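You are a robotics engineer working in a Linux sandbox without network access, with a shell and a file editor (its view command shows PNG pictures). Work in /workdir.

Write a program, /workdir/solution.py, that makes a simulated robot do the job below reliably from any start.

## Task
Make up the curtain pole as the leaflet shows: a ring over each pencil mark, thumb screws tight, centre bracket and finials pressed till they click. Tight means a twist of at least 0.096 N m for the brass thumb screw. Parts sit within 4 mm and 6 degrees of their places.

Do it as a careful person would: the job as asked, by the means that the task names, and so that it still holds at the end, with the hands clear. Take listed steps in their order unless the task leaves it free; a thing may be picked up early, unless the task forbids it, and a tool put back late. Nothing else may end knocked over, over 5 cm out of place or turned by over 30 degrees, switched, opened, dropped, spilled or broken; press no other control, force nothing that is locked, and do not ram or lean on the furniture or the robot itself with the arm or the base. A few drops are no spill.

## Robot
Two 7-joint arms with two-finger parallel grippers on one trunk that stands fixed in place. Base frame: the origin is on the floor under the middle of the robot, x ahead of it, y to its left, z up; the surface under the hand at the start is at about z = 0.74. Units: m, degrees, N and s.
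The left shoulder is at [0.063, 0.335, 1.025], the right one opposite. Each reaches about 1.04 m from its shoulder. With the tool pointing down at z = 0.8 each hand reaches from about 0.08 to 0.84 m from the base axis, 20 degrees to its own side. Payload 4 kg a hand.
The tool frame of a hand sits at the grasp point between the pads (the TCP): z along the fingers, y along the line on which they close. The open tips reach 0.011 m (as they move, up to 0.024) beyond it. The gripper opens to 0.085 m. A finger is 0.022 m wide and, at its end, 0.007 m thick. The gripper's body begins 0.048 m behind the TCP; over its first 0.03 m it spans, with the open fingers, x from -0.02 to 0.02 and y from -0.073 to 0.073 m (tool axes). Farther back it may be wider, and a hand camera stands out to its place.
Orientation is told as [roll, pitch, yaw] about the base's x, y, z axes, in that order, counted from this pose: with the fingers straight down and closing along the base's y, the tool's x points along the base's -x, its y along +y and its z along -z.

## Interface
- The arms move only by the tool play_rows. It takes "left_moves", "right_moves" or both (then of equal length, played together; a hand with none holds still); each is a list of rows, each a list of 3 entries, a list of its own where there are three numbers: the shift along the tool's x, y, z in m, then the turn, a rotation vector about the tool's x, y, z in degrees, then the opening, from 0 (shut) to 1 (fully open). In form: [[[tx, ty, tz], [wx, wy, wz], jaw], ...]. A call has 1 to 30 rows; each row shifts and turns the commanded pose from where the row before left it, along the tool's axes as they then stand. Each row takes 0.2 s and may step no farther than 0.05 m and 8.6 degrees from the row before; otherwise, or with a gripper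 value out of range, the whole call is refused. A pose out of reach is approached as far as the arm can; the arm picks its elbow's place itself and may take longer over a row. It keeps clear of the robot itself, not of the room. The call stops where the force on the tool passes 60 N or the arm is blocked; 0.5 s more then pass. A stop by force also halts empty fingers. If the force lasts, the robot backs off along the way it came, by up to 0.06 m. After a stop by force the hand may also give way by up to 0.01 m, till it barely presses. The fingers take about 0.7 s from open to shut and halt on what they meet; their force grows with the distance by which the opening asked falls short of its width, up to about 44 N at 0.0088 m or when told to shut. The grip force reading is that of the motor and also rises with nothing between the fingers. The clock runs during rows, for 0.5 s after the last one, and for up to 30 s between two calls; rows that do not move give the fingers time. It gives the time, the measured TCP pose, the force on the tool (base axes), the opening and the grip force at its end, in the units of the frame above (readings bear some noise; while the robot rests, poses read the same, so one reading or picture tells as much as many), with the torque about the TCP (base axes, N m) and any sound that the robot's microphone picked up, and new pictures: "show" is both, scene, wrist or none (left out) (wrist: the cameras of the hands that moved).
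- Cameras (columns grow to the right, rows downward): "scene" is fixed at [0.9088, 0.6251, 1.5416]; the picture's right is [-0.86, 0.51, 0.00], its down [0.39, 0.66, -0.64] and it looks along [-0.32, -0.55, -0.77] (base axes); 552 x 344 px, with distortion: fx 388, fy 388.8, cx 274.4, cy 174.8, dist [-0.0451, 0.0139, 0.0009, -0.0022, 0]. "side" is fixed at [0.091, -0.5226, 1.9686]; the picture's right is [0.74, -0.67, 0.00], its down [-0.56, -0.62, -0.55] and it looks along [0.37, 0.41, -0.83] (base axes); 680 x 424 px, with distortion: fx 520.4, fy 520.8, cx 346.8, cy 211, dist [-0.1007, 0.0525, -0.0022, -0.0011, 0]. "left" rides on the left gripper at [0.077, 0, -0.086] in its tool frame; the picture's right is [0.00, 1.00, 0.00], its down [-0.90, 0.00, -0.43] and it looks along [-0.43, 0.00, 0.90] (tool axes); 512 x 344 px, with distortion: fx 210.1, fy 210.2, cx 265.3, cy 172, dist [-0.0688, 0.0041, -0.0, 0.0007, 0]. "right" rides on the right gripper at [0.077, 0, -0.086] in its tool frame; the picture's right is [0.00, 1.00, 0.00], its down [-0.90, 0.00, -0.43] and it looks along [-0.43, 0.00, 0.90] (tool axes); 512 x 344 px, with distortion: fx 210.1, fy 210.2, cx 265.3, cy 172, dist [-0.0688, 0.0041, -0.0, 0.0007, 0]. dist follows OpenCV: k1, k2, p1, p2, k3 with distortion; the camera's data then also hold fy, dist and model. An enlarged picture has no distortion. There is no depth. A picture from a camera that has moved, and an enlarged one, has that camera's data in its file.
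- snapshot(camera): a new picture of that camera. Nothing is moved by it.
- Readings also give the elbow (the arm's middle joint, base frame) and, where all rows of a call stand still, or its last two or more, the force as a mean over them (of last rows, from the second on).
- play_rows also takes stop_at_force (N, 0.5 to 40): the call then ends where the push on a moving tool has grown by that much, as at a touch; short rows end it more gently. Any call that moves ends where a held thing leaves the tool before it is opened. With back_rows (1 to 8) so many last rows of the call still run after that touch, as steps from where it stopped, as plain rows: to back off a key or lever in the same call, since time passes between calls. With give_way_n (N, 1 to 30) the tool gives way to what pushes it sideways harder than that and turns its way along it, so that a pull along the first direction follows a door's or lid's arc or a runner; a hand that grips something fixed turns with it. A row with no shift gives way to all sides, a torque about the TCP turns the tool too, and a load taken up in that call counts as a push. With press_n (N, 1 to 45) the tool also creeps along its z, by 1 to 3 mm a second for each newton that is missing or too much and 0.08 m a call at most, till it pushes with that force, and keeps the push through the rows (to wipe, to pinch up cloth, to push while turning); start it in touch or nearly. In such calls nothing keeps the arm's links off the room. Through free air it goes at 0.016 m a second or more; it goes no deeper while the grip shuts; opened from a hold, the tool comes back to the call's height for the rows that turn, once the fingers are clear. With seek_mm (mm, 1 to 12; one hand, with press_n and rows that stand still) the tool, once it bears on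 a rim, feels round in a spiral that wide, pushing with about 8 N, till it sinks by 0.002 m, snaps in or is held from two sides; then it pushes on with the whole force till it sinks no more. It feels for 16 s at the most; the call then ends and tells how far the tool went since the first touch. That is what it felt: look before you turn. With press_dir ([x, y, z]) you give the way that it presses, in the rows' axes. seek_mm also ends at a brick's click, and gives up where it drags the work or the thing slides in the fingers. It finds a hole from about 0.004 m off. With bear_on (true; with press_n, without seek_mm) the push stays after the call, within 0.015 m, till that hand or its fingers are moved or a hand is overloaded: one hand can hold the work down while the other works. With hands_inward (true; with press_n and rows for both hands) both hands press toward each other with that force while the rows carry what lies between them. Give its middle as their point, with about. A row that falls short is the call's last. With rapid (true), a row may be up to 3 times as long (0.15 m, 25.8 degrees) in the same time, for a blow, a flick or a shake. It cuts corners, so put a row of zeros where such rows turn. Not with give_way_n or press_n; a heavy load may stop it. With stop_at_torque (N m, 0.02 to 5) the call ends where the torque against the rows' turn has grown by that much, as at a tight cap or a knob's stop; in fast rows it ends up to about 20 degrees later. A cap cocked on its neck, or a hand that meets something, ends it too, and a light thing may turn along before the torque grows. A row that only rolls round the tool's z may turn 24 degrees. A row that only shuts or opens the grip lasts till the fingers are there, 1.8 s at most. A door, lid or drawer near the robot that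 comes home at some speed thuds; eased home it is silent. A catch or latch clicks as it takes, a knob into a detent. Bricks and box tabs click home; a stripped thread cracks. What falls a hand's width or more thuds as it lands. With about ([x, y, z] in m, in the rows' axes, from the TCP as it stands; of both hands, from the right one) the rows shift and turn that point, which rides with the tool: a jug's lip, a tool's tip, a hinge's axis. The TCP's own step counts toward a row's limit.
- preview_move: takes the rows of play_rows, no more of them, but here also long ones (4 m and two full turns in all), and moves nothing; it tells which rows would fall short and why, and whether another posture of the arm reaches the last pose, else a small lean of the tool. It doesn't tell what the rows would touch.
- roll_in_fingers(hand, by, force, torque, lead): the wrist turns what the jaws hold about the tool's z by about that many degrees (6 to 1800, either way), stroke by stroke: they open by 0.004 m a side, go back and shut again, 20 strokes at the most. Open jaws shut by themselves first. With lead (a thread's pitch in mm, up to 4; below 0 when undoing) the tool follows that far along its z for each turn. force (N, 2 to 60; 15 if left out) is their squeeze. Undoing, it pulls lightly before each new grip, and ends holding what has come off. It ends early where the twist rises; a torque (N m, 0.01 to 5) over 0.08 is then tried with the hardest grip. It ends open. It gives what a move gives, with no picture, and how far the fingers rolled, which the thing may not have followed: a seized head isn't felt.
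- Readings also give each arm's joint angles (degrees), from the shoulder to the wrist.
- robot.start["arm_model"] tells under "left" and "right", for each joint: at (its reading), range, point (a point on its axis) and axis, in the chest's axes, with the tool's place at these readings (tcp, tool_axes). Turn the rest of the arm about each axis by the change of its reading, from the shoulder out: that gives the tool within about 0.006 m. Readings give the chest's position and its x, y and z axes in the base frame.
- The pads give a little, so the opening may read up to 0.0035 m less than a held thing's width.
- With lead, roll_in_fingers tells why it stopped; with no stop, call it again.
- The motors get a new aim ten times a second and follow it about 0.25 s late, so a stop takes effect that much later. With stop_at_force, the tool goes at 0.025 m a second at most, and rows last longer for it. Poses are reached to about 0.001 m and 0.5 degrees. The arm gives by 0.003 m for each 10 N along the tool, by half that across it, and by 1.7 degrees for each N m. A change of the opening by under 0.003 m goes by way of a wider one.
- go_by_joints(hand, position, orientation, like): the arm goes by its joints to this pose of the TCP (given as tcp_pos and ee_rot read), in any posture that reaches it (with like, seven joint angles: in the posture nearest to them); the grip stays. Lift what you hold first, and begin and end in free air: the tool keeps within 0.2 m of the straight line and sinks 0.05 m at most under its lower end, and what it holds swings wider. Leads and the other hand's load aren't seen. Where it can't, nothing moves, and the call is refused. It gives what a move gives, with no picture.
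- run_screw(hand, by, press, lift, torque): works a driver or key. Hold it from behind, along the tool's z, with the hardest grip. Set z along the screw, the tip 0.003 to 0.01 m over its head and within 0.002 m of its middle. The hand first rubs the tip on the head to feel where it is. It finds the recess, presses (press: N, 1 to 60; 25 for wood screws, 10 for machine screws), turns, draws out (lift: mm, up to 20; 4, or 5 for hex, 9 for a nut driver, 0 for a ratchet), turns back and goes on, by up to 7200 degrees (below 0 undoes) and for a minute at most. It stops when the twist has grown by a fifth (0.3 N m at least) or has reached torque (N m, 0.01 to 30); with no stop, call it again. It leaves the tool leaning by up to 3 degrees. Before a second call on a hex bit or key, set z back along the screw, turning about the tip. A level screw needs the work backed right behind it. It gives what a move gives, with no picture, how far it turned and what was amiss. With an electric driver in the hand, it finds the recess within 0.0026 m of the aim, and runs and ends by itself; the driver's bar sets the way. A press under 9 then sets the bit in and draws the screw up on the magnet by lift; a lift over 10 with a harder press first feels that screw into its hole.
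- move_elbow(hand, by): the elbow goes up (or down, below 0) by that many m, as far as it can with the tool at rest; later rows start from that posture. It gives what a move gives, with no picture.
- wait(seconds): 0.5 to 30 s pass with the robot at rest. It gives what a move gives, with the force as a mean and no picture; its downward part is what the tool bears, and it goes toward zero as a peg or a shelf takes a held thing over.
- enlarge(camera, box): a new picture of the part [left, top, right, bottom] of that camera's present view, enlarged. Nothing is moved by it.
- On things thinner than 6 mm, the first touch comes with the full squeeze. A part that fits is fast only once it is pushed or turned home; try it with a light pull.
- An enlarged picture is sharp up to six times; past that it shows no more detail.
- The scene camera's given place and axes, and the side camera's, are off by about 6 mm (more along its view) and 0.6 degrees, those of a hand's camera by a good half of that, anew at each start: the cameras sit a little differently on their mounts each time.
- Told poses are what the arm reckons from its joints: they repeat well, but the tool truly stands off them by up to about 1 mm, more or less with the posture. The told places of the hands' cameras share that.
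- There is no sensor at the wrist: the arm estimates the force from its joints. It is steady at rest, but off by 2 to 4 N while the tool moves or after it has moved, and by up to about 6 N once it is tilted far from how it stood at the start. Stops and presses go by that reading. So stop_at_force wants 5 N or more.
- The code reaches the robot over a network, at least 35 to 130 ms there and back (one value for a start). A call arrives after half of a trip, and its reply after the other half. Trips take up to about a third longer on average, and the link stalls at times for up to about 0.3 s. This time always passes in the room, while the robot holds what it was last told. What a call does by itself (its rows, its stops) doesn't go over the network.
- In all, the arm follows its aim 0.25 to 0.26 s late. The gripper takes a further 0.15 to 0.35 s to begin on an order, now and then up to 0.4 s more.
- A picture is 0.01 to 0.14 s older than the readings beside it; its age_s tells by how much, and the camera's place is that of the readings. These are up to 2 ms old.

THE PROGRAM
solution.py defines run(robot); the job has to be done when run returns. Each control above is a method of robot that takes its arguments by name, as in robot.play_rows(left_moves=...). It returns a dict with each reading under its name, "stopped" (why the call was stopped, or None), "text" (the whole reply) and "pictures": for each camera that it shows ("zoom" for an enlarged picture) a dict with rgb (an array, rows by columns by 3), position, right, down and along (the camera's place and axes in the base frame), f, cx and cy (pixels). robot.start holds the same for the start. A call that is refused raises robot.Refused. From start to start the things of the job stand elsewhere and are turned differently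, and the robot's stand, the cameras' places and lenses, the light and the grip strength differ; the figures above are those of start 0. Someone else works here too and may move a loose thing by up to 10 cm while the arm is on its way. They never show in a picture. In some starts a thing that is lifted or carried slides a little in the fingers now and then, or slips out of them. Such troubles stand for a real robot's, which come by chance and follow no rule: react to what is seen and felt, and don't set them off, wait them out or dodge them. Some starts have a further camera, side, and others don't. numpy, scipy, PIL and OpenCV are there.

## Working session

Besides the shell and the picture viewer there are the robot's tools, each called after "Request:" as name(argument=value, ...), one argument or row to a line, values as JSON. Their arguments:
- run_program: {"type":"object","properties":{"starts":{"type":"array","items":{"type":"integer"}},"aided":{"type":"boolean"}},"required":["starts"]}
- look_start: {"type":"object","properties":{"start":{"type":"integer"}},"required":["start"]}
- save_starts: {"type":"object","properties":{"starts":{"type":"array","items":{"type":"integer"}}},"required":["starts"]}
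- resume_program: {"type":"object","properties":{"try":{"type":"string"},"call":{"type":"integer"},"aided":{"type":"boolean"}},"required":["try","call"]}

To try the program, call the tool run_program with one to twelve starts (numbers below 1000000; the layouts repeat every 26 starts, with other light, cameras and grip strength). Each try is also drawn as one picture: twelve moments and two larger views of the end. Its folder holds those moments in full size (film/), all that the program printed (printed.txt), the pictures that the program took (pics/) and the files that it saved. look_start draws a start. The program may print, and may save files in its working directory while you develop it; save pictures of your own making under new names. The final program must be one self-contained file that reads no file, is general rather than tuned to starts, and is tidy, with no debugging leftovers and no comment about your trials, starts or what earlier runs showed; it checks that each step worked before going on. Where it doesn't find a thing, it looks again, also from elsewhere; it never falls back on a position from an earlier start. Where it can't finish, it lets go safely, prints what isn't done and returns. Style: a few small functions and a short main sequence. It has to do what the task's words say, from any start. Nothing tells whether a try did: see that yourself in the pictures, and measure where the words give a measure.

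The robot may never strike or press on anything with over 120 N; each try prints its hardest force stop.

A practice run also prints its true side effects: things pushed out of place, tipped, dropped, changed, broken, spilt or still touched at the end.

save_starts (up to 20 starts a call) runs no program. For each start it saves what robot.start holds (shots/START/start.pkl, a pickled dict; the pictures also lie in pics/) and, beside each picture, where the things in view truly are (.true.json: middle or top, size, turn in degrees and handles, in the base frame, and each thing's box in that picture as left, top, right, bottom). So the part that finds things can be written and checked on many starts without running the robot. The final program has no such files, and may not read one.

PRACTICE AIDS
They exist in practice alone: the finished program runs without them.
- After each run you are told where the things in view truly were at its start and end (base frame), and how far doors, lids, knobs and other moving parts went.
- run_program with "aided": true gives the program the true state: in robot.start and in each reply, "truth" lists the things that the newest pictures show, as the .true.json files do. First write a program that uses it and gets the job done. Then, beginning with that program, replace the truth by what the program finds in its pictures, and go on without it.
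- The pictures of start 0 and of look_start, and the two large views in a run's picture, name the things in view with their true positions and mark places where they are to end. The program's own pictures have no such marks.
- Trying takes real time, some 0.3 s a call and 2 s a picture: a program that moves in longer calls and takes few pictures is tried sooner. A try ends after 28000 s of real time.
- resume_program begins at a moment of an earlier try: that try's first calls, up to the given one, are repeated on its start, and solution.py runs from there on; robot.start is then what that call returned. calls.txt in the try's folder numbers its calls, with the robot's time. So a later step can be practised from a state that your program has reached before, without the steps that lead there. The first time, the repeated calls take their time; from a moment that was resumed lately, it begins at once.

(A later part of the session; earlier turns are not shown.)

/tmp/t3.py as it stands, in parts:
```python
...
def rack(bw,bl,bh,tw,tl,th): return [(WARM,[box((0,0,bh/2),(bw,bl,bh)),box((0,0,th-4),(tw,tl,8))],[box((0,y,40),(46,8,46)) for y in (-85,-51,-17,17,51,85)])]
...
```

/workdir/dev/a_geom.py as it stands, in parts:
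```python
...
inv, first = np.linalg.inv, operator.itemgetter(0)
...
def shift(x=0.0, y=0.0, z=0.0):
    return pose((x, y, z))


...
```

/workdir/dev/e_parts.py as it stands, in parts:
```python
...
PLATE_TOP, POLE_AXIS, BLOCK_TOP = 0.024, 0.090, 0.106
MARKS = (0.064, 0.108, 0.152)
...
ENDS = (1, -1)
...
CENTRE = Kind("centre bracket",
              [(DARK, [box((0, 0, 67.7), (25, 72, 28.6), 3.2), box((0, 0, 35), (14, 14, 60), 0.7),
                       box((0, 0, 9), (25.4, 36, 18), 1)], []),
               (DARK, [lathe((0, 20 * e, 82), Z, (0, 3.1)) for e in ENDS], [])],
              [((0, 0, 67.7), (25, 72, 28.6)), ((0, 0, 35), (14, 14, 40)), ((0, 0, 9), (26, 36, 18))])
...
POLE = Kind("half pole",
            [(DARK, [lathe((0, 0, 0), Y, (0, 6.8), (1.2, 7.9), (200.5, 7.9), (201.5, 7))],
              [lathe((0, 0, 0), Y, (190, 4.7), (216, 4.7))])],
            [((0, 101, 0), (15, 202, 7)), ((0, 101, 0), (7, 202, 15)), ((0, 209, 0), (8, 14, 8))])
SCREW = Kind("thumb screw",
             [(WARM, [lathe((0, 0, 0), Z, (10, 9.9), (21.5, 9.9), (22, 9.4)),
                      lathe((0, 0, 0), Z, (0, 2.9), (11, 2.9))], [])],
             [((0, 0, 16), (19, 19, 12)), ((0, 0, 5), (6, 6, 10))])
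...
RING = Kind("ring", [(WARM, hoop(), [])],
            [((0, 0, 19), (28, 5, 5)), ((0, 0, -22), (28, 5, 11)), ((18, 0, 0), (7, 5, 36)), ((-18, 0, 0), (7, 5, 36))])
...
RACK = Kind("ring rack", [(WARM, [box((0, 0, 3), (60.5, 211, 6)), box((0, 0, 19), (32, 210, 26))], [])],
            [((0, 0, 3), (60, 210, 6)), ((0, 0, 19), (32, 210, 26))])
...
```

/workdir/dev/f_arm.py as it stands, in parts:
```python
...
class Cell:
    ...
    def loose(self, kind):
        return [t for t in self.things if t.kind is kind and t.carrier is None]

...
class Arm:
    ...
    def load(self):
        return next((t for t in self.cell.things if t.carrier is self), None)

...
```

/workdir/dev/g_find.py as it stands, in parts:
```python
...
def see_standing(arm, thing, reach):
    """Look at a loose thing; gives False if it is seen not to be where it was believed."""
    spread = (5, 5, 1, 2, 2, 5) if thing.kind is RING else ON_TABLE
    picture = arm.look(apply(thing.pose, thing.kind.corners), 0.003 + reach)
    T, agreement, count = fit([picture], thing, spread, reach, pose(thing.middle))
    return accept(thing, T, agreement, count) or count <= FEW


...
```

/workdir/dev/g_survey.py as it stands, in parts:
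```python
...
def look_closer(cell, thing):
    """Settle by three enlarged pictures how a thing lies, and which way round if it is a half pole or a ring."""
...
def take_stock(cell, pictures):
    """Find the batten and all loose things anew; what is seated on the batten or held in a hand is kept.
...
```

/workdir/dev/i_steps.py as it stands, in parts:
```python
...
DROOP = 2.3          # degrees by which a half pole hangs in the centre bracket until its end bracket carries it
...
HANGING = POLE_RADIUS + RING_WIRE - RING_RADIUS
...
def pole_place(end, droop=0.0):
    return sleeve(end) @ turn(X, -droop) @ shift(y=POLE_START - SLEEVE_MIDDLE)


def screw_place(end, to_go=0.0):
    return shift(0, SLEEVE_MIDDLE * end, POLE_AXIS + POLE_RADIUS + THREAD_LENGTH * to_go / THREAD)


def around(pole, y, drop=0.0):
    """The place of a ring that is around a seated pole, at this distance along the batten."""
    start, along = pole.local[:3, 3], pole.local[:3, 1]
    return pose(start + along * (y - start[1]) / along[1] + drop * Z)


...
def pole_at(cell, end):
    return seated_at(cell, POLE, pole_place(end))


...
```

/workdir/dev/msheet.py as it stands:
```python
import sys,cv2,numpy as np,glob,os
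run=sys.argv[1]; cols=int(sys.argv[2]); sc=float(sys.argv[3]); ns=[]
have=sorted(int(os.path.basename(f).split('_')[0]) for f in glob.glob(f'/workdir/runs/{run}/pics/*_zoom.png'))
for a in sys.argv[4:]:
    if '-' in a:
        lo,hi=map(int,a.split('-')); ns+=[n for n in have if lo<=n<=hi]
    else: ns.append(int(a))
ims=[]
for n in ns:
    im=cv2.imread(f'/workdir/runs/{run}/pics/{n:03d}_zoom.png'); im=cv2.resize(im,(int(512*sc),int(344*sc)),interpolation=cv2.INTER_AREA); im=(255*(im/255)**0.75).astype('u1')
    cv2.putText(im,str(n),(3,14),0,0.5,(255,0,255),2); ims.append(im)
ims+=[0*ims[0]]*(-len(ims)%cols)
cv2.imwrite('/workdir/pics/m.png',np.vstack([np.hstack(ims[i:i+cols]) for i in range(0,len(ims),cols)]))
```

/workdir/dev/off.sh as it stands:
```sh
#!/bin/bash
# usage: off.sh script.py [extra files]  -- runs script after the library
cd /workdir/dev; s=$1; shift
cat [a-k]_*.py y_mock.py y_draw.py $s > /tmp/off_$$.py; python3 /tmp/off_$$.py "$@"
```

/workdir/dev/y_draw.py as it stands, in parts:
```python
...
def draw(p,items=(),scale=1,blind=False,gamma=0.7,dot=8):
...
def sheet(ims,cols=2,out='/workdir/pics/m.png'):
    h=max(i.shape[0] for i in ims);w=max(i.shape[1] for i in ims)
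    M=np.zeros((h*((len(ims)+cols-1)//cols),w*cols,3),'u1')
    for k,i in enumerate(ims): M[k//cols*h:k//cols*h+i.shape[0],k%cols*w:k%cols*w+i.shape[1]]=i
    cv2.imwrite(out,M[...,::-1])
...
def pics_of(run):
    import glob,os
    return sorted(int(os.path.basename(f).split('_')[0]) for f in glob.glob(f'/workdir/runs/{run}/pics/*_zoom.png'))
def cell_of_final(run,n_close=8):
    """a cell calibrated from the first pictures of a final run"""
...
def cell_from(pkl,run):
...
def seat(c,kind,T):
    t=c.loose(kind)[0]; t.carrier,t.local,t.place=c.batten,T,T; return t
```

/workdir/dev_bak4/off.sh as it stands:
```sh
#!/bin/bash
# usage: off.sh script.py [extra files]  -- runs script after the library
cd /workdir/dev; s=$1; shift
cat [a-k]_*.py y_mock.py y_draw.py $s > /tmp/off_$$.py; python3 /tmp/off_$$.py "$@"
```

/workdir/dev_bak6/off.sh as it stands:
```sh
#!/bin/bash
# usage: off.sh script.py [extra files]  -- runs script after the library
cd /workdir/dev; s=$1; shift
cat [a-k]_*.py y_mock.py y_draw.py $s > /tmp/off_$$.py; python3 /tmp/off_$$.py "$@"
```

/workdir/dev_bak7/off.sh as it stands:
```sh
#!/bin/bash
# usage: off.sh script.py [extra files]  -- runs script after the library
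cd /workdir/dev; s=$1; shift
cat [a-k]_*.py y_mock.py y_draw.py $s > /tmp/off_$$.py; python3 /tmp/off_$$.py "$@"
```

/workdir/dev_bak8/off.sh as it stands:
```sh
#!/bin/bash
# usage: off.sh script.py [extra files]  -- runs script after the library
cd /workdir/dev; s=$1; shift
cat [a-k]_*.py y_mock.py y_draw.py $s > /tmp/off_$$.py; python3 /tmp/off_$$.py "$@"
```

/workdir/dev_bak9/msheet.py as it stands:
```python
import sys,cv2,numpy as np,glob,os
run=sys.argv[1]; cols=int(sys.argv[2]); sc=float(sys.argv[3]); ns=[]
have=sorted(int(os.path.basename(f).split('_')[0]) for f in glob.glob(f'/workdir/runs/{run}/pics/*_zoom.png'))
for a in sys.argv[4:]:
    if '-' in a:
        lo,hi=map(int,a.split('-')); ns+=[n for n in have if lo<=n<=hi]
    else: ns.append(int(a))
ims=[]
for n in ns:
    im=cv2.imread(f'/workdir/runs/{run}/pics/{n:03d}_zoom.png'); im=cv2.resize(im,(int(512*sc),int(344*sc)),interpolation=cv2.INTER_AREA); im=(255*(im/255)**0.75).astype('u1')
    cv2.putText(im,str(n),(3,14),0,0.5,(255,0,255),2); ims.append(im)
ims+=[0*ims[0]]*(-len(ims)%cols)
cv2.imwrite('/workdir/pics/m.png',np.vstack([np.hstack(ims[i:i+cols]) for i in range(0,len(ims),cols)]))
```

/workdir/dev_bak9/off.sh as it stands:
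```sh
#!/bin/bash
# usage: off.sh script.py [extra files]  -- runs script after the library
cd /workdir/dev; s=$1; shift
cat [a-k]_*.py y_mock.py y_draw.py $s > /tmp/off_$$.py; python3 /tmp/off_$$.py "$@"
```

```bash
cd /workdir; ls runs/046_start1013/film; md5sum solution.py runs/04[456]_*/solution.py | awk '{print $1}' | sort | uniq -c
cat > /tmp/ends.py <<'EOF'
import numpy as np
# batten x y yaw | rings x y z yaw | poles x y z | end brackets x y z yaw | centre x y z yaw | screws x y z | finials x y z
D={
1004:"0.802 -0.125 -89|0.803 -0.276 0.818 -89 0.804 -0.232 0.818 -88 0.803 -0.188 0.819 -89 0.798 0.026 0.818 -90 0.801 -0.017 0.818 -89 0.801 -0.06 0.819 -89|0.8 -0.015 0.829 0.804 -0.235 0.829|0.806 -0.32 0.803 91 0.798 0.07 0.803 -89|0.802 -0.125 0.805 91|0.801 -0.105 0.849 0.802 -0.145 0.849|0.806 -0.354 0.829 0.798 0.105 0.829",
1005:"0.81 0.044 -79|0.84 -0.104 0.818 -80 0.782 0.193 0.818 -77 0.832 -0.061 0.818 -78 0.823 -0.018 0.819 -80 0.789 0.15 0.818 -77 0.798 0.106 0.819 -78|0.832 -0.064 0.829 0.789 0.152 0.829|0.849 -0.147 0.803 101 0.772 0.236 0.803 -79|0.81 0.044 0.805 101|0.806 0.064 0.849 0.814 0.025 0.849|0.856 -0.181 0.829 0.766 0.269 0.829",
1006:"0.816 -0.121 -103|0.781 -0.268 0.818 -104 0.792 -0.226 0.818 -104 0.801 -0.183 0.819 -103 0.852 0.027 0.818 -104 0.842 -0.018 0.818 -102 0.831 -0.06 0.819 -102|0.842 -0.014 0.829 0.791 -0.228 0.829|0.863 0.07 0.803 77 0.771 -0.311 0.803 77|0.816 -0.121 0.805 -103|0.812 -0.141 0.849 0.821 -0.102 0.849|0.763 -0.344 0.829 0.871 0.102 0.829",
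1007:"0.795 -0.087 -92|0.8 0.02 0.818 -92 0.802 0.064 0.818 -94 0.79 -0.238 0.818 -94 0.794 -0.15 0.819 -93 0.792 -0.195 0.818 -94 0.798 -0.024 0.819 -91|0.799 0.023 0.829 0.791 -0.197 0.829|0.789 -0.282 0.803 -93 0.802 0.107 0.803 -91|0.795 -0.087 0.805 88|0.794 -0.107 0.849 0.796 -0.067 0.849|0.803 0.142 0.829 0.787 -0.317 0.829",
1008:"0.803 -0.025 -100|0.83 0.125 0.818 -99 0.793 -0.087 0.819 -99 0.822 0.082 0.818 -98 0.784 -0.131 0.818 -98 0.776 -0.174 0.818 -100 0.815 0.039 0.819 -99|0.822 0.084 0.829 0.784 -0.133 0.829|0.837 0.167 0.803 -99 0.769 -0.217 0.803 -100|0.803 -0.025 0.805 80|0.799 -0.045 0.849 0.806 -0.005 0.849|0.842 0.201 0.829 0.763 -0.251 0.829",
1009:"0.805 0.0 -88|0.81 -0.152 0.818 -88 0.807 -0.108 0.818 -87 0.808 -0.064 0.819 -89 0.8 0.15 0.818 -88 0.801 0.107 0.818 -88 0.803 0.063 0.819 -87|0.801 0.11 0.829 0.808 -0.11 0.829|0.799 0.195 0.803 -88 0.811 -0.195 0.803 91|0.805 0.0 0.805 92|0.804 0.02 0.849 0.805 -0.02 0.849|0.798 0.229 0.829 0.812 -0.23 0.829",
1010:"0.852 -0.073 -87|0.86 -0.224 0.818 -88 0.859 -0.18 0.818 -89 0.857 -0.136 0.819 -87 0.844 0.078 0.818 -85 0.847 0.034 0.818 -85 0.848 -0.01 0.819 -87|0.846 0.037 0.829 0.859 -0.183 0.829|0.841 0.122 0.803 93 0.864 -0.267 0.803 -87|0.852 -0.073 0.805 -86|0.851 -0.053 0.849 0.853 -0.093 0.849|0.839 0.156 0.829 0.865 -0.302 0.829",
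1011:"0.846 -0.053 -89|0.846 0.055 0.818 -88 0.844 0.098 0.818 -89 0.849 -0.159 0.818 -92 0.848 -0.116 0.819 -91 0.849 -0.204 0.818 90 0.846 0.01 0.819 -86|0.845 0.057 0.829 0.848 -0.163 0.829|0.843 0.142 0.803 91 0.849 -0.248 0.803 91|0.846 -0.053 0.805 -89|0.846 -0.033 0.849 0.846 -0.073 0.849|0.85 -0.282 0.829 0.842 0.177 0.829",
1012:"0.857 -0.013 99|0.841 0.094 0.818 -81 0.834 0.137 0.818 -80 0.882 -0.163 0.818 -82 0.874 -0.12 0.818 -82 0.867 -0.076 0.819 -82 0.848 0.051 0.819 -80|0.84 0.097 0.829 0.874 -0.122 0.829|0.887 -0.206 0.803 98 0.828 0.179 0.803 98|0.857 -0.013 0.805 -81|0.86 -0.033 0.849 0.854 0.006 0.849|0.822 0.215 0.829 0.892 -0.24 0.829",
1013:"0.772 -0.041 -87|0.762 0.11 0.818 -86 0.778 -0.149 0.818 -87 0.776 -0.104 0.819 -87 0.78 -0.193 0.818 -87 0.766 0.066 0.818 -85 0.769 0.023 0.819 -87|0.766 0.069 0.829 0.779 -0.151 0.829|0.761 0.153 0.803 -87 0.784 -0.236 0.803 93|0.772 -0.041 0.805 -87|0.771 -0.021 0.849 0.773 -0.061 0.849|0.786 -0.27 0.829 0.758 0.188 0.829",
1014:"0.772 0.089 -91|0.772 0.153 0.819 -91 0.775 0.196 0.818 -89 0.772 -0.018 0.818 -91 0.772 -0.062 0.818 -93 0.771 0.025 0.819 -90 0.774 0.24 0.818 -90|0.774 0.199 0.829 0.771 -0.021 0.829|0.775 0.284 0.803 89 0.771 -0.106 0.803 89|0.772 0.089 0.805 -91|0.772 0.069 0.849 0.772 0.109 0.849|0.775 0.318 0.829 0.77 -0.14 0.829",
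1015:"0.769 -0.172 91|0.766 -0.021 0.818 -89 0.767 -0.065 0.818 -89 0.77 -0.235 0.819 -87 0.771 -0.28 0.818 -88 0.771 -0.324 0.818 -88 0.768 -0.109 0.819 -86|0.767 -0.062 0.829 0.771 -0.282 0.829|0.772 -0.367 0.803 -89 0.766 0.022 0.803 -89|0.769 -0.172 0.805 -89|0.768 -0.152 0.849 0.769 -0.192 0.849|0.765 0.057 0.829 0.773 -0.402 0.829"}
G=[(4,[.064,.108,.152],.8185),(3,[.110],.829),(4,[.1945],.803),(4,[0],.805),(3,[.02],.849),(3,[.229],.829)]
for s,t in D.items():
    f=[np.array(x.split(),float) for x in t.split('|')]; b=f[0]; u=np.array([np.cos(np.radians(b[2])),np.sin(np.radians(b[2]))]); n=np.array([-u[1],u[0]]); out=[];ang=0
    for v,(w,ys,z) in zip(f[1:],G):
        v=v.reshape(-1,w); d=v[:,:2]-b[:2]; want=sorted(set([y*e for y in ys for e in (1,-1)])); o=np.argsort(d@u)
        out.append(np.sqrt(((d@u)[o]-want)**2+(d@n)[o]**2+(v[o,2]-z)**2).max()*1000)
        if w==4: ang=max(ang,np.abs((v[:,3]-b[2]+90)%180-90).max())
    print(s,'worst mm: ring %.1f pole %.1f end %.1f centre %.1f screw %.1f finial %.1f'%tuple(out),'worst yaw',ang)
EOF
python3 /tmp/ends.py
```

```text
00_0s.png
01_54s.png
02_170s.png
03_304s.png
04_468s.png
05_716s.png
06_1034s.png
07_1285s.png
08_1583s.png
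09_2065s.png
10_2589s.png
11_3025s.png
     13 61ada470003b639cfe62c9cc4540260b
1004 worst mm: ring 2.0 pole 0.1 end 0.8 centre 0.0 screw 0.7 finial 1.0 worst yaw 1.0
1005 worst mm: ring 1.8 pole 1.0 end 1.9 centre 0.0 screw 0.7 finial 2.3 worst yaw 2.0
1006 worst mm: ring 2.9 pole 1.3 end 3.6 centre 0.0 screw 0.7 finial 3.5 worst yaw 1.0
1007 worst mm: ring 2.0 pole 0.2 end 1.0 centre 0.0 screw 0.3 finial 1.1 worst yaw 2.0
1008 worst mm: ring 1.6 pole 0.7 end 0.5 centre 0.0 screw 0.6 finial 0.9 worst yaw 2.0
1009 worst mm: ring 2.0 pole 0.8 end 1.0 centre 0.0 screw 0.7 finial 1.5 worst yaw 1.0
1010 worst mm: ring 2.0 pole 1.3 end 1.8 centre 0.0 screw 0.1 finial 1.1 worst yaw 2.0
1011 worst mm: ring 2.3 pole 0.9 end 0.7 centre 0.0 screw 0.3 finial 1.0 worst yaw 3.0
1012 worst mm: ring 1.4 pole 1.4 end 1.4 centre 0.0 screw 0.8 finial 2.0 worst yaw 1.0
1013 worst mm: ring 2.2 pole 1.3 end 2.0 centre 0.0 screw 0.1 finial 2.0 worst yaw 2.0
1014 worst mm: ring 2.9 pole 0.9 end 2.5 centre 0.0 screw 0.3 finial 2.0 worst yaw 2.0
1015 worst mm: ring 1.2 pole 0.1 end 0.7 centre 0.0 screw 0.7 finial 1.0 worst yaw 3.0
```

View /workdir/runs/046_start1013/film.png

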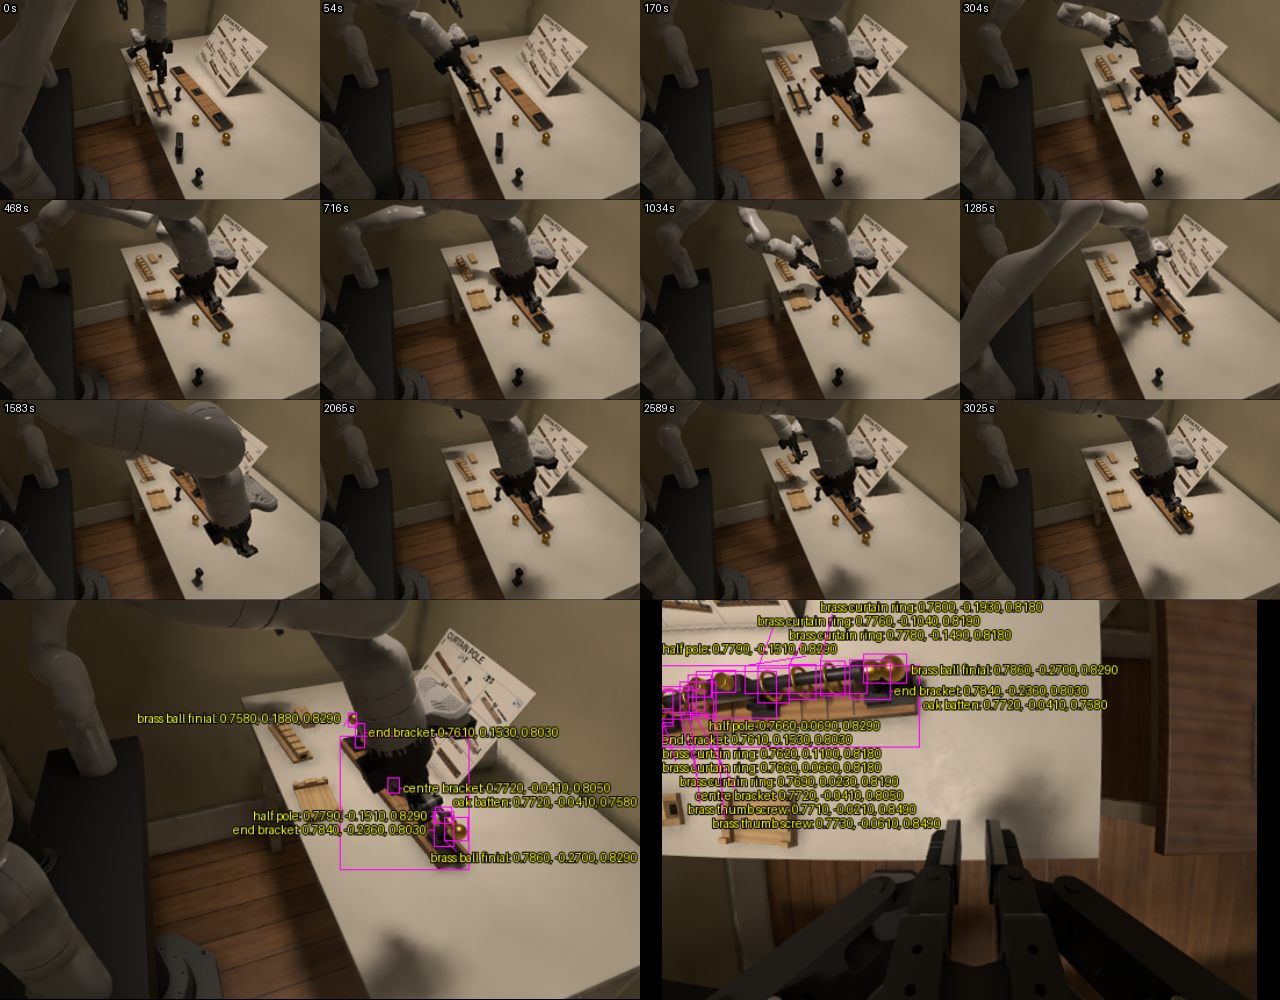

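```bash
cd /workdir/dev; cat > y_a.txt <<'EOF'
import json
run='046_start1013'
L=[]
for n in pics_of(run):
    d=json.load(open(f'/workdir/runs/{run}/pics/{n:03d}_zoom.json'))
    p=np.array(d['position']); al=np.array(d['along']); h,w=344,512
    ray=al+np.array(d['right'])*(w/2-d['cx'])/d['f']+np.array(d['down'])*(h/2-d['cy'])/d['f']
    L.append((n,p+ray*(0.75-p[2])/ray[2],d['f'],p[2]))
ov=[k for k,l in enumerate(L) if abs(l[2]-278)<3 and l[3]>1.05]
starts=[k for k in ov if k-1 not in ov and k+5 in ov]
print([L[k][0] for k in starts])
for k in starts[2:]:
    print(L[k][0],'before:',' | '.join(f"{n} {g[0]:.3f},{g[1]:.3f} z{z:.2f}" for n,g,f,z in L[k-5:k]))
EOF
OMP_NUM_THREADS=1 ./off.sh y_a.txt
```

```text
[7, 671, 872, 951, 1022, 1115, 1180, 1245, 1311, 1376]
872 before: 849 0.703,0.119 z0.85 | 852 0.645,0.136 z0.90 | 861 0.662,0.119 z0.94 | 864 0.663,0.119 z0.88 | 867 0.663,0.119 z0.88
951 before: 930 0.658,0.121 z1.14 | 932 0.662,0.119 z1.14 | 936 0.665,0.118 z0.94 | 939 0.664,0.117 z0.88 | 944 0.664,0.117 z0.88
1022 before: 1001 0.702,-0.201 z1.14 | 1004 0.695,-0.188 z1.14 | 1007 0.560,0.180 z1.14 | 1009 0.559,0.179 z1.14 | 1011 0.561,0.179 z1.14
1115 before: 1090 0.568,0.157 z0.82 | 1096 0.576,0.350 z0.92 | 1097 0.579,0.283 z0.92 | 1108 0.605,0.290 z0.97 | 1111 0.596,0.289 z0.91
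1180 before: 1165 0.771,-0.318 z1.14 | 1168 0.681,-0.208 z1.14 | 1171 0.703,-0.201 z1.14 | 1173 0.696,-0.187 z1.14 | 1177 0.604,0.294 z0.97
1245 before: 1230 0.772,-0.318 z1.14 | 1233 0.683,-0.208 z1.14 | 1236 0.703,-0.201 z1.14 | 1238 0.696,-0.187 z1.14 | 1242 0.604,0.294 z0.97
1311 before: 1297 0.772,-0.317 z1.14 | 1300 0.681,-0.208 z1.14 | 1303 0.703,-0.201 z1.14 | 1305 0.696,-0.187 z1.14 | 1308 0.604,0.294 z0.97
1376 before: 1361 0.770,-0.318 z1.14 | 1364 0.682,-0.209 z1.14 | 1367 0.703,-0.202 z1.14 | 1369 0.696,-0.188 z1.14 | 1372 0.610,0.295 z0.97
```

```bash
cd /workdir/dev; python3 msheet.py 046_start1013 4 0.72 1007 1011 1083-1111 1119 1121 1177 1242 1308 1372 1436-1460
```

```text
(no output)
```

View /workdir/pics/m.png

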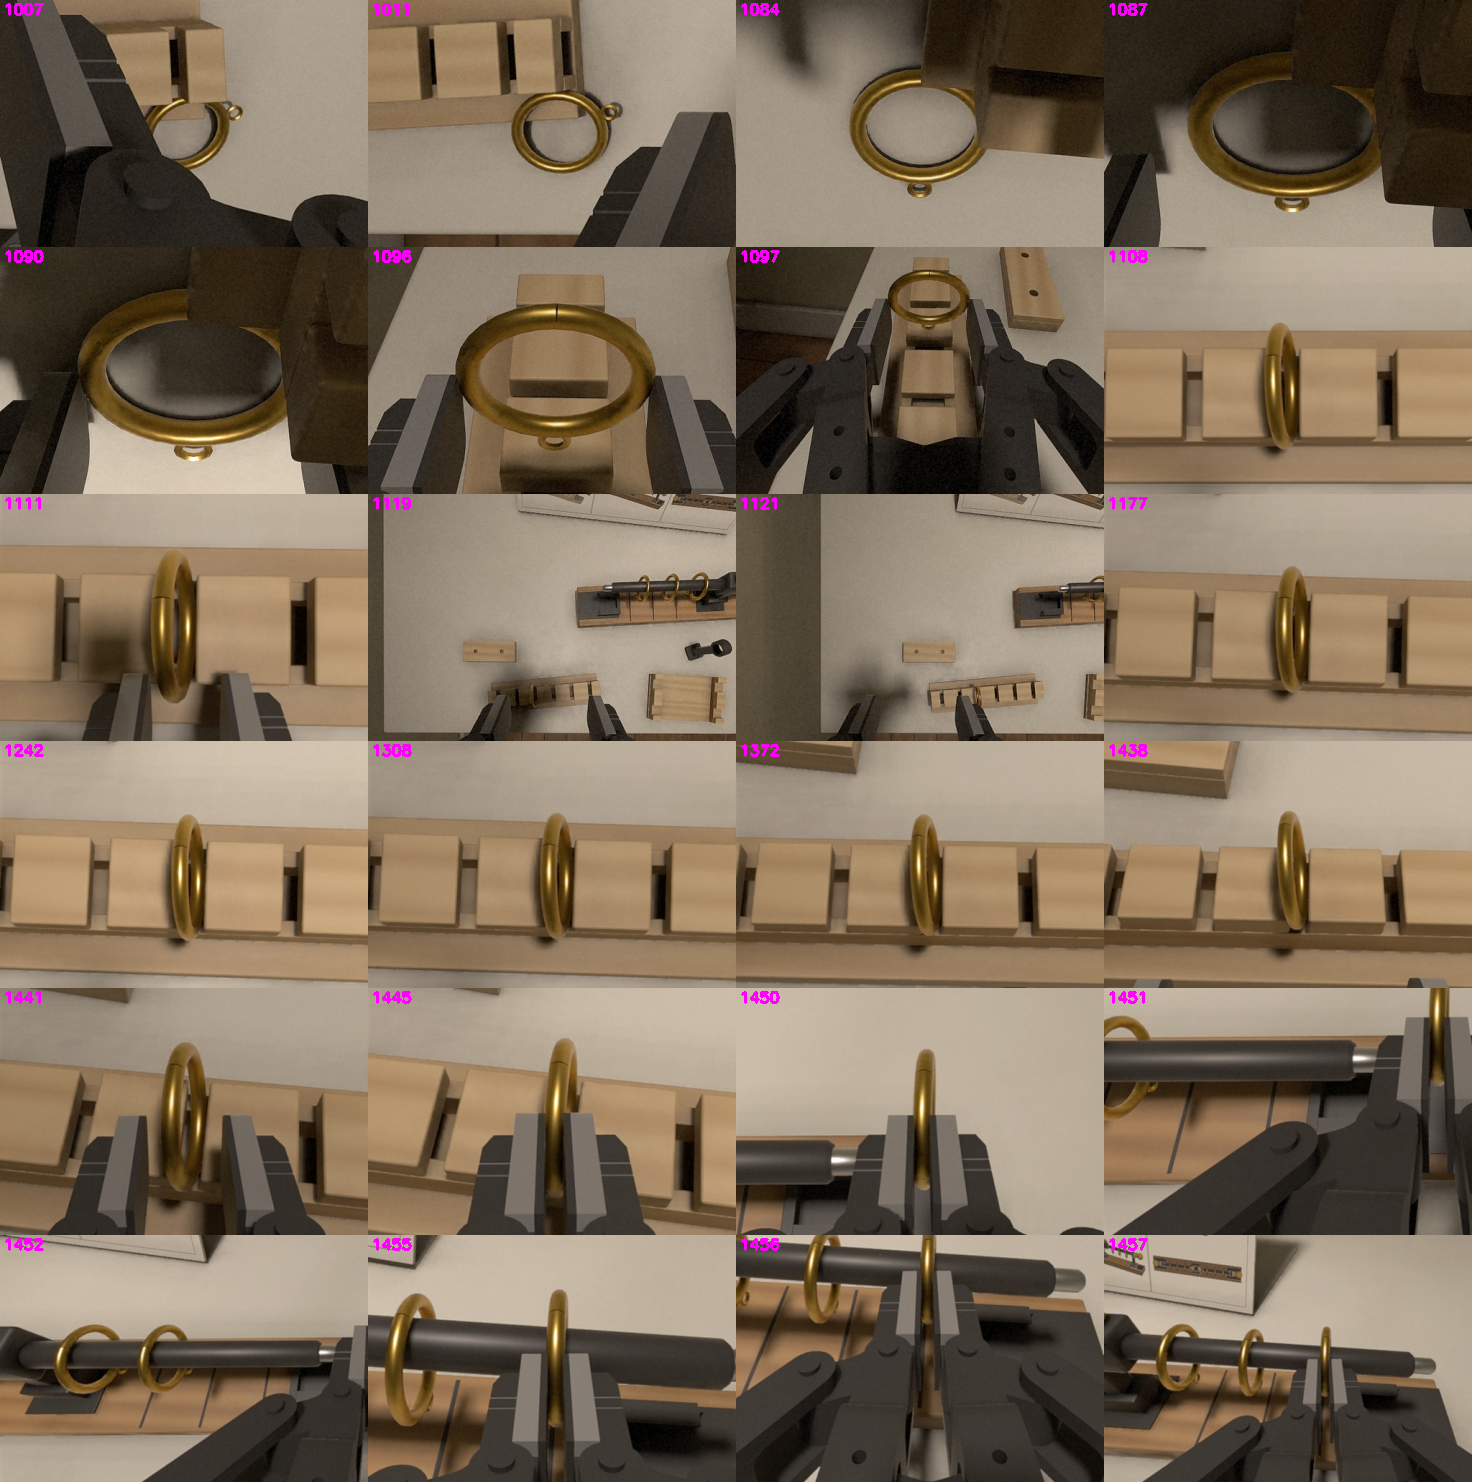

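```bash
cd /workdir/dev; cat > y_b.txt <<'EOF'
import json
log=lambda *a:None
run='046_start1013'
c,get=cell_of_final(run)
pickle.dump(([(t.kind.name,t.pose) for t in c.things],{s:a.camera for s,a in c.arms.items()},c.table),open('/tmp/c1013.pkl','wb'))
for n in pics_of(run):
    if 1111<n<1180:
        d=json.load(open(f'/workdir/runs/{run}/pics/{n:03d}_zoom.json'))
        p=np.array(d['position']); al=np.array(d['along']); h,w=344,512
        ray=al+np.array(d['right'])*(w/2-d['cx'])/d['f']+np.array(d['down'])*(h/2-d['cy'])/d['f']
        print(n,np.round((p+ray*(0.77-p[2])/ray[2])[:2],3),round(d['f']),np.round(p,2),end=' | ')
EOF
OMP_NUM_THREADS=1 ./off.sh y_b.txt
```

```text
cal 0.8384816753926702
1115 [ 0.732 -0.02 ] 278 [ 0.63 -0.02  1.14] | 1117 [0.733 0.12 ] 278 [0.63 0.12 1.14] | 1119 [0.732 0.26 ] 278 [0.63 0.26 1.14] | 1121 [0.733 0.4  ] 278 [0.63 0.4  1.14] | 1123 [0.662 0.24 ] 278 [0.5  0.24 1.14] | 1125 [0.663 0.04 ] 278 [0.5  0.04 1.14] | 1128 [ 0.734 -0.1  ] 278 [ 0.63 -0.1   1.14] | 1130 [ 0.734 -0.24 ] 278 [ 0.63 -0.24  1.14] | 1132 [ 0.734 -0.381] 278 [ 0.63 -0.38  1.14] | 1134 [ 0.734 -0.521] 278 [ 0.63 -0.52  1.14] | 1136 [ 0.663 -0.501] 278 [ 0.5  -0.5   1.14] | 1138 [ 0.662 -0.201] 278 [ 0.5  -0.2   1.14] | 1141 [0.579 0.291] 1226 [0.67 0.4  1.14] | 1143 [0.59  0.295] 1244 [0.5  0.29 1.14] | 1145 [0.585 0.303] 1201 [0.61 0.13 1.14] | 1147 [ 0.672 -0.029] 1212 [0.67 0.14 1.14] | 1149 [ 0.681 -0.023] 1238 [ 0.5  -0.02  1.14] | 1152 [ 0.684 -0.019] 1193 [ 0.61 -0.18  1.14] | 1155 [ 0.571 -0.463] 1180 [ 0.67 -0.29  1.14] | 1157 [ 0.577 -0.451] 1245 [ 0.5  -0.45  1.14] | 1159 [ 0.573 -0.445] 1231 [ 0.61 -0.52  1.14] | 1161 [ 0.763 -0.338] 1194 [ 0.67 -0.17  1.14] | 1163 [ 0.764 -0.332] 1194 [ 0.5  -0.33  1.14] | 1165 [ 0.763 -0.327] 1163 [ 0.61 -0.49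  1.14] | 1168 [ 0.681 -0.199] 1213 [ 0.67 -0.04  1.14] | 1171 [ 0.693 -0.201] 1212 [ 0.5  -0.2   1.14] | 1173 [ 0.692 -0.196] 1192 [ 0.61 -0.36  1.14] | 1177 [0.598 0.293] 800 [0.54 0.29 0.97] | 
```

```bash
cd /workdir/dev; cat > y_b.txt <<'EOF'
log=lambda *a:print(*a) if any(k in str(a) for k in ('rested','CLOSER','slots','ring')) else None
run='046_start1013'
c,get=cell_from('/tmp/c1013.pkl',run)
seat(c,CENTRE,shift(z=PLATE_TOP)); [seat(c,POLE,pole_place(e,DROOP)) for e in ENDS]; [seat(c,SCREW,screw_place(e)) for e in ENDS]
for e,m in [(1,k) for k in MARKS]+[(-1,k) for k in MARKS[:2]]: seat(c,RING,around(pole_at(c,e),m*e,HANGING))
ns=[n for n in pics_of(run) if 1115<=n<=1138]
take_stock(c,[get(n,'left' if j<6 else 'right',0.05) for j,n in enumerate(ns)])
s=c.loose(RING)[0]; rack=c.loose(RACK)[0]
def show(T): L=inv(rack.pose)@T; return np.round(L[:3,3]*1000,1),np.round(L[:3,1],2)
print('survey',*show(s.pose),len(s.rivals))
ps=[get(n,'left',0.05) for n in (1141,1143,1145)]; it=iter(ps)
above=lambda *a:types.SimpleNamespace(look=lambda *a:next(it))
_fit=fit; R=[]
def fit(p,t,*a,**k):
    r=_fit(p,t,*a,**k); R.append(r[0]); print('      ',*show(r[0]),round(r[1],2),r[2]); return r
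look_closer(c,s)
ims=[draw(p,[(RING.layers,s.pose)],dot=12) for p in ps]
for n in (1177,1242,1308):
    T=s.pose; p=get(n,'left',0.05); print(see_standing(c.arms['left'],s,0.012)); ims.append(draw(p,[(RING.layers,R[-1])],dot=12)); s.pose=T
sheet(ims,3)
pickle.dump((s.pose,rack.pose),open('/tmp/s1013.pkl','wb'))
EOF
OMP_NUM_THREADS=1 ./off.sh y_b.txt
```

```text
    ring rack 0.88 [0.588 0.274 0.756] False 0
    slots [0.04, 0.02, 0.01, 0.39, 0.14, 0.02]
    slots [0.04, 0.04]
survey [-0.6 19.1 41. ] [-0.04  1.   -0.  ] 1
       [-1.4 19.9 41. ] [-0.04  1.   -0.  ] 0.94 286
       [-1.  18.5 39.8] [ 0.01  0.99 -0.15] 0.99 270
       [-1.  18.5 39.8] [ 0.01  0.99 -0.15] 0.99 270
    rested 0.94 286 askew 0.99 270 6.1
    CLOSER ring [0.5844 0.2938 0.778 ] [-0.15  0.99 -0.  ] [-0.  0.  1.]
       [ 1.9 16.8 41.1] [-0.01  1.    0.01] 0.75 190
True
       [ 3.5 15.7 41. ] [-0.05  1.   -0.03] 0.72 187
True
       [ 2.6 16.3 41.1] [-0.02  1.   -0.01] 0.69 189
True
```

View /workdir/pics/m.png

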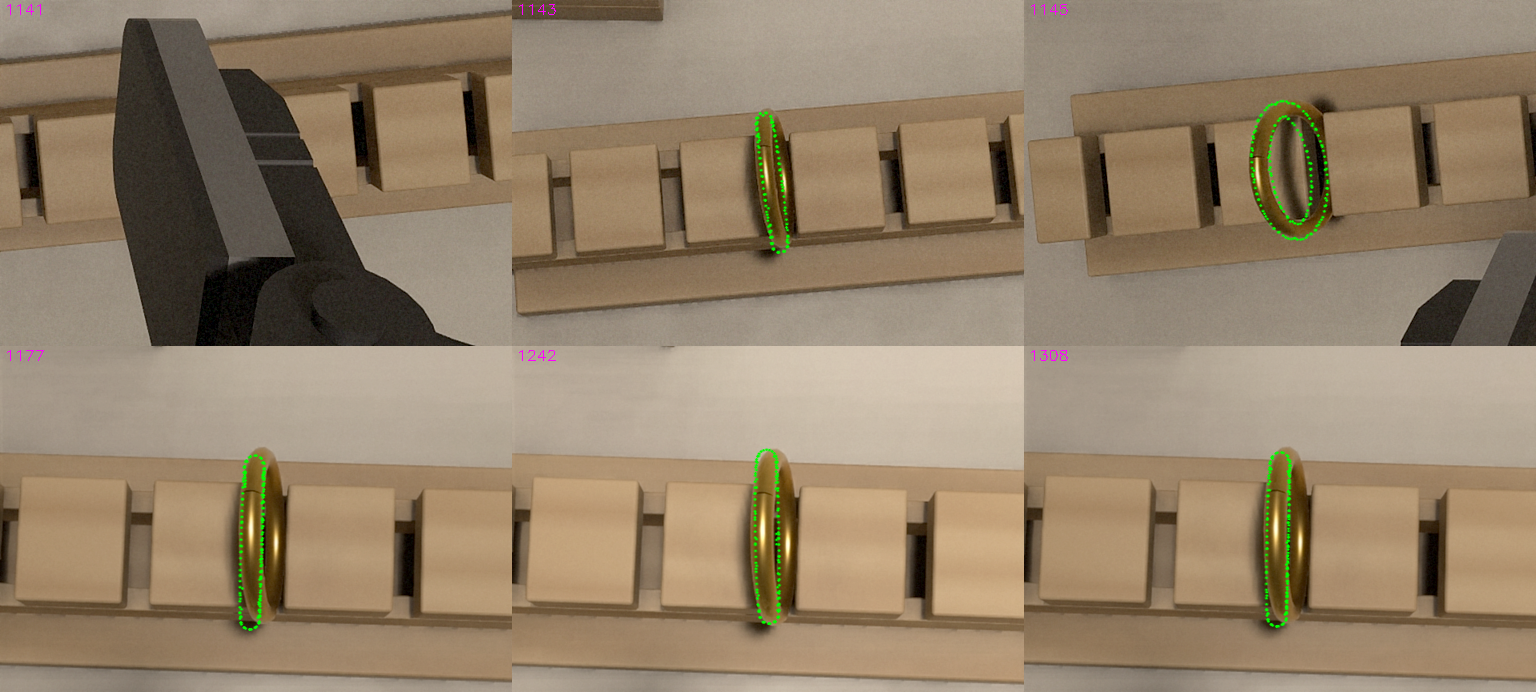

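```bash
cd /workdir; md5sum solution.py; sed -n 1,30p solution.py; grep -nE "(^|[^._a-z])(log|open)\(|pickle|truth|imwrite|imread|print\(" solution.py; grep -niE "#.*(trial|earlier|run [0-9]|start [0-9])" solution.py; cat runs/04[456]_*/printed.txt | grep -v "made up" | sed -E 's/^[^:]*: //; s/\((left|right) hand\)//; s/ in row [0-9]+//' | sort | uniq -c | sort -rn; for d in runs/04[456]_*; do echo $(basename $d) $(grep -c "left the tool" $d/printed.txt) $(grep -c "does not hold" $d/printed.txt) $(wc -l < $d/printed.txt); done
```

```text
61ada470003b639cfe62c9cc4540260b  solution.py
"""Makes up the curtain pole on its batten, in the order of the leaflet.

The hand cameras find every part by fitting a model of its outline to enlarged pictures. Each step takes a part,
sees how it sits in the fingers, brings it to its place, and then looks at the result. After any trouble the hands
back off, the whole table is searched anew from many places, and the step is tried again.
"""
import collections
import contextlib
import copy
import functools
import itertools
import operator

import cv2
import numpy as np
from scipy import ndimage
from scipy.spatial import ConvexHull
from scipy.spatial.distance import cdist
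from scipy.spatial.transform import Rotation

# ---------------------------------------------------------------- poses (4 x 4 matrices, metres and degrees)

X, Y, Z = np.eye(3)
TOOL_DOWN = np.diag([-1.0, 1.0, -1.0])
inv, first = np.linalg.inv, operator.itemgetter(0)


def unit(v):
    return v / np.maximum(np.linalg.norm(v, axis=-1, keepdims=True), 1e-12)

2239:        print(f"{name}: {trouble}")
2267:    print("Not done: " + ", ".join(name for name, *_ in steps) if steps else "The curtain pole is made up.")
     10 stopped : the held thing left the tool; the commanded pose is now the measured one
      4 the ring is not where it was
      3 the thumb screw is not between the fingers
      2 the left hand does not hold the part
      2 the end bracket has shifted in the fingers
      2 no good grip on the ring
      1 the ring is not between the fingers
      1 the right hand does not hold the part
      1 the half pole does not go in
      1 the end bracket is not where it was
      1 the batten does not look as it should
044_start1004 3 0 4
044_start1005 0 0 1
044_start1006 0 0 5
044_start1007 1 0 2
045_start1008 1 0 2
045_start1009 0 0 3
045_start1010 0 0 1
045_start1011 2 2 6
046_start1012 1 0 2
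046_start1013 2 1 10
046_start1014 0 0 3
046_start1015 0 0 1
```

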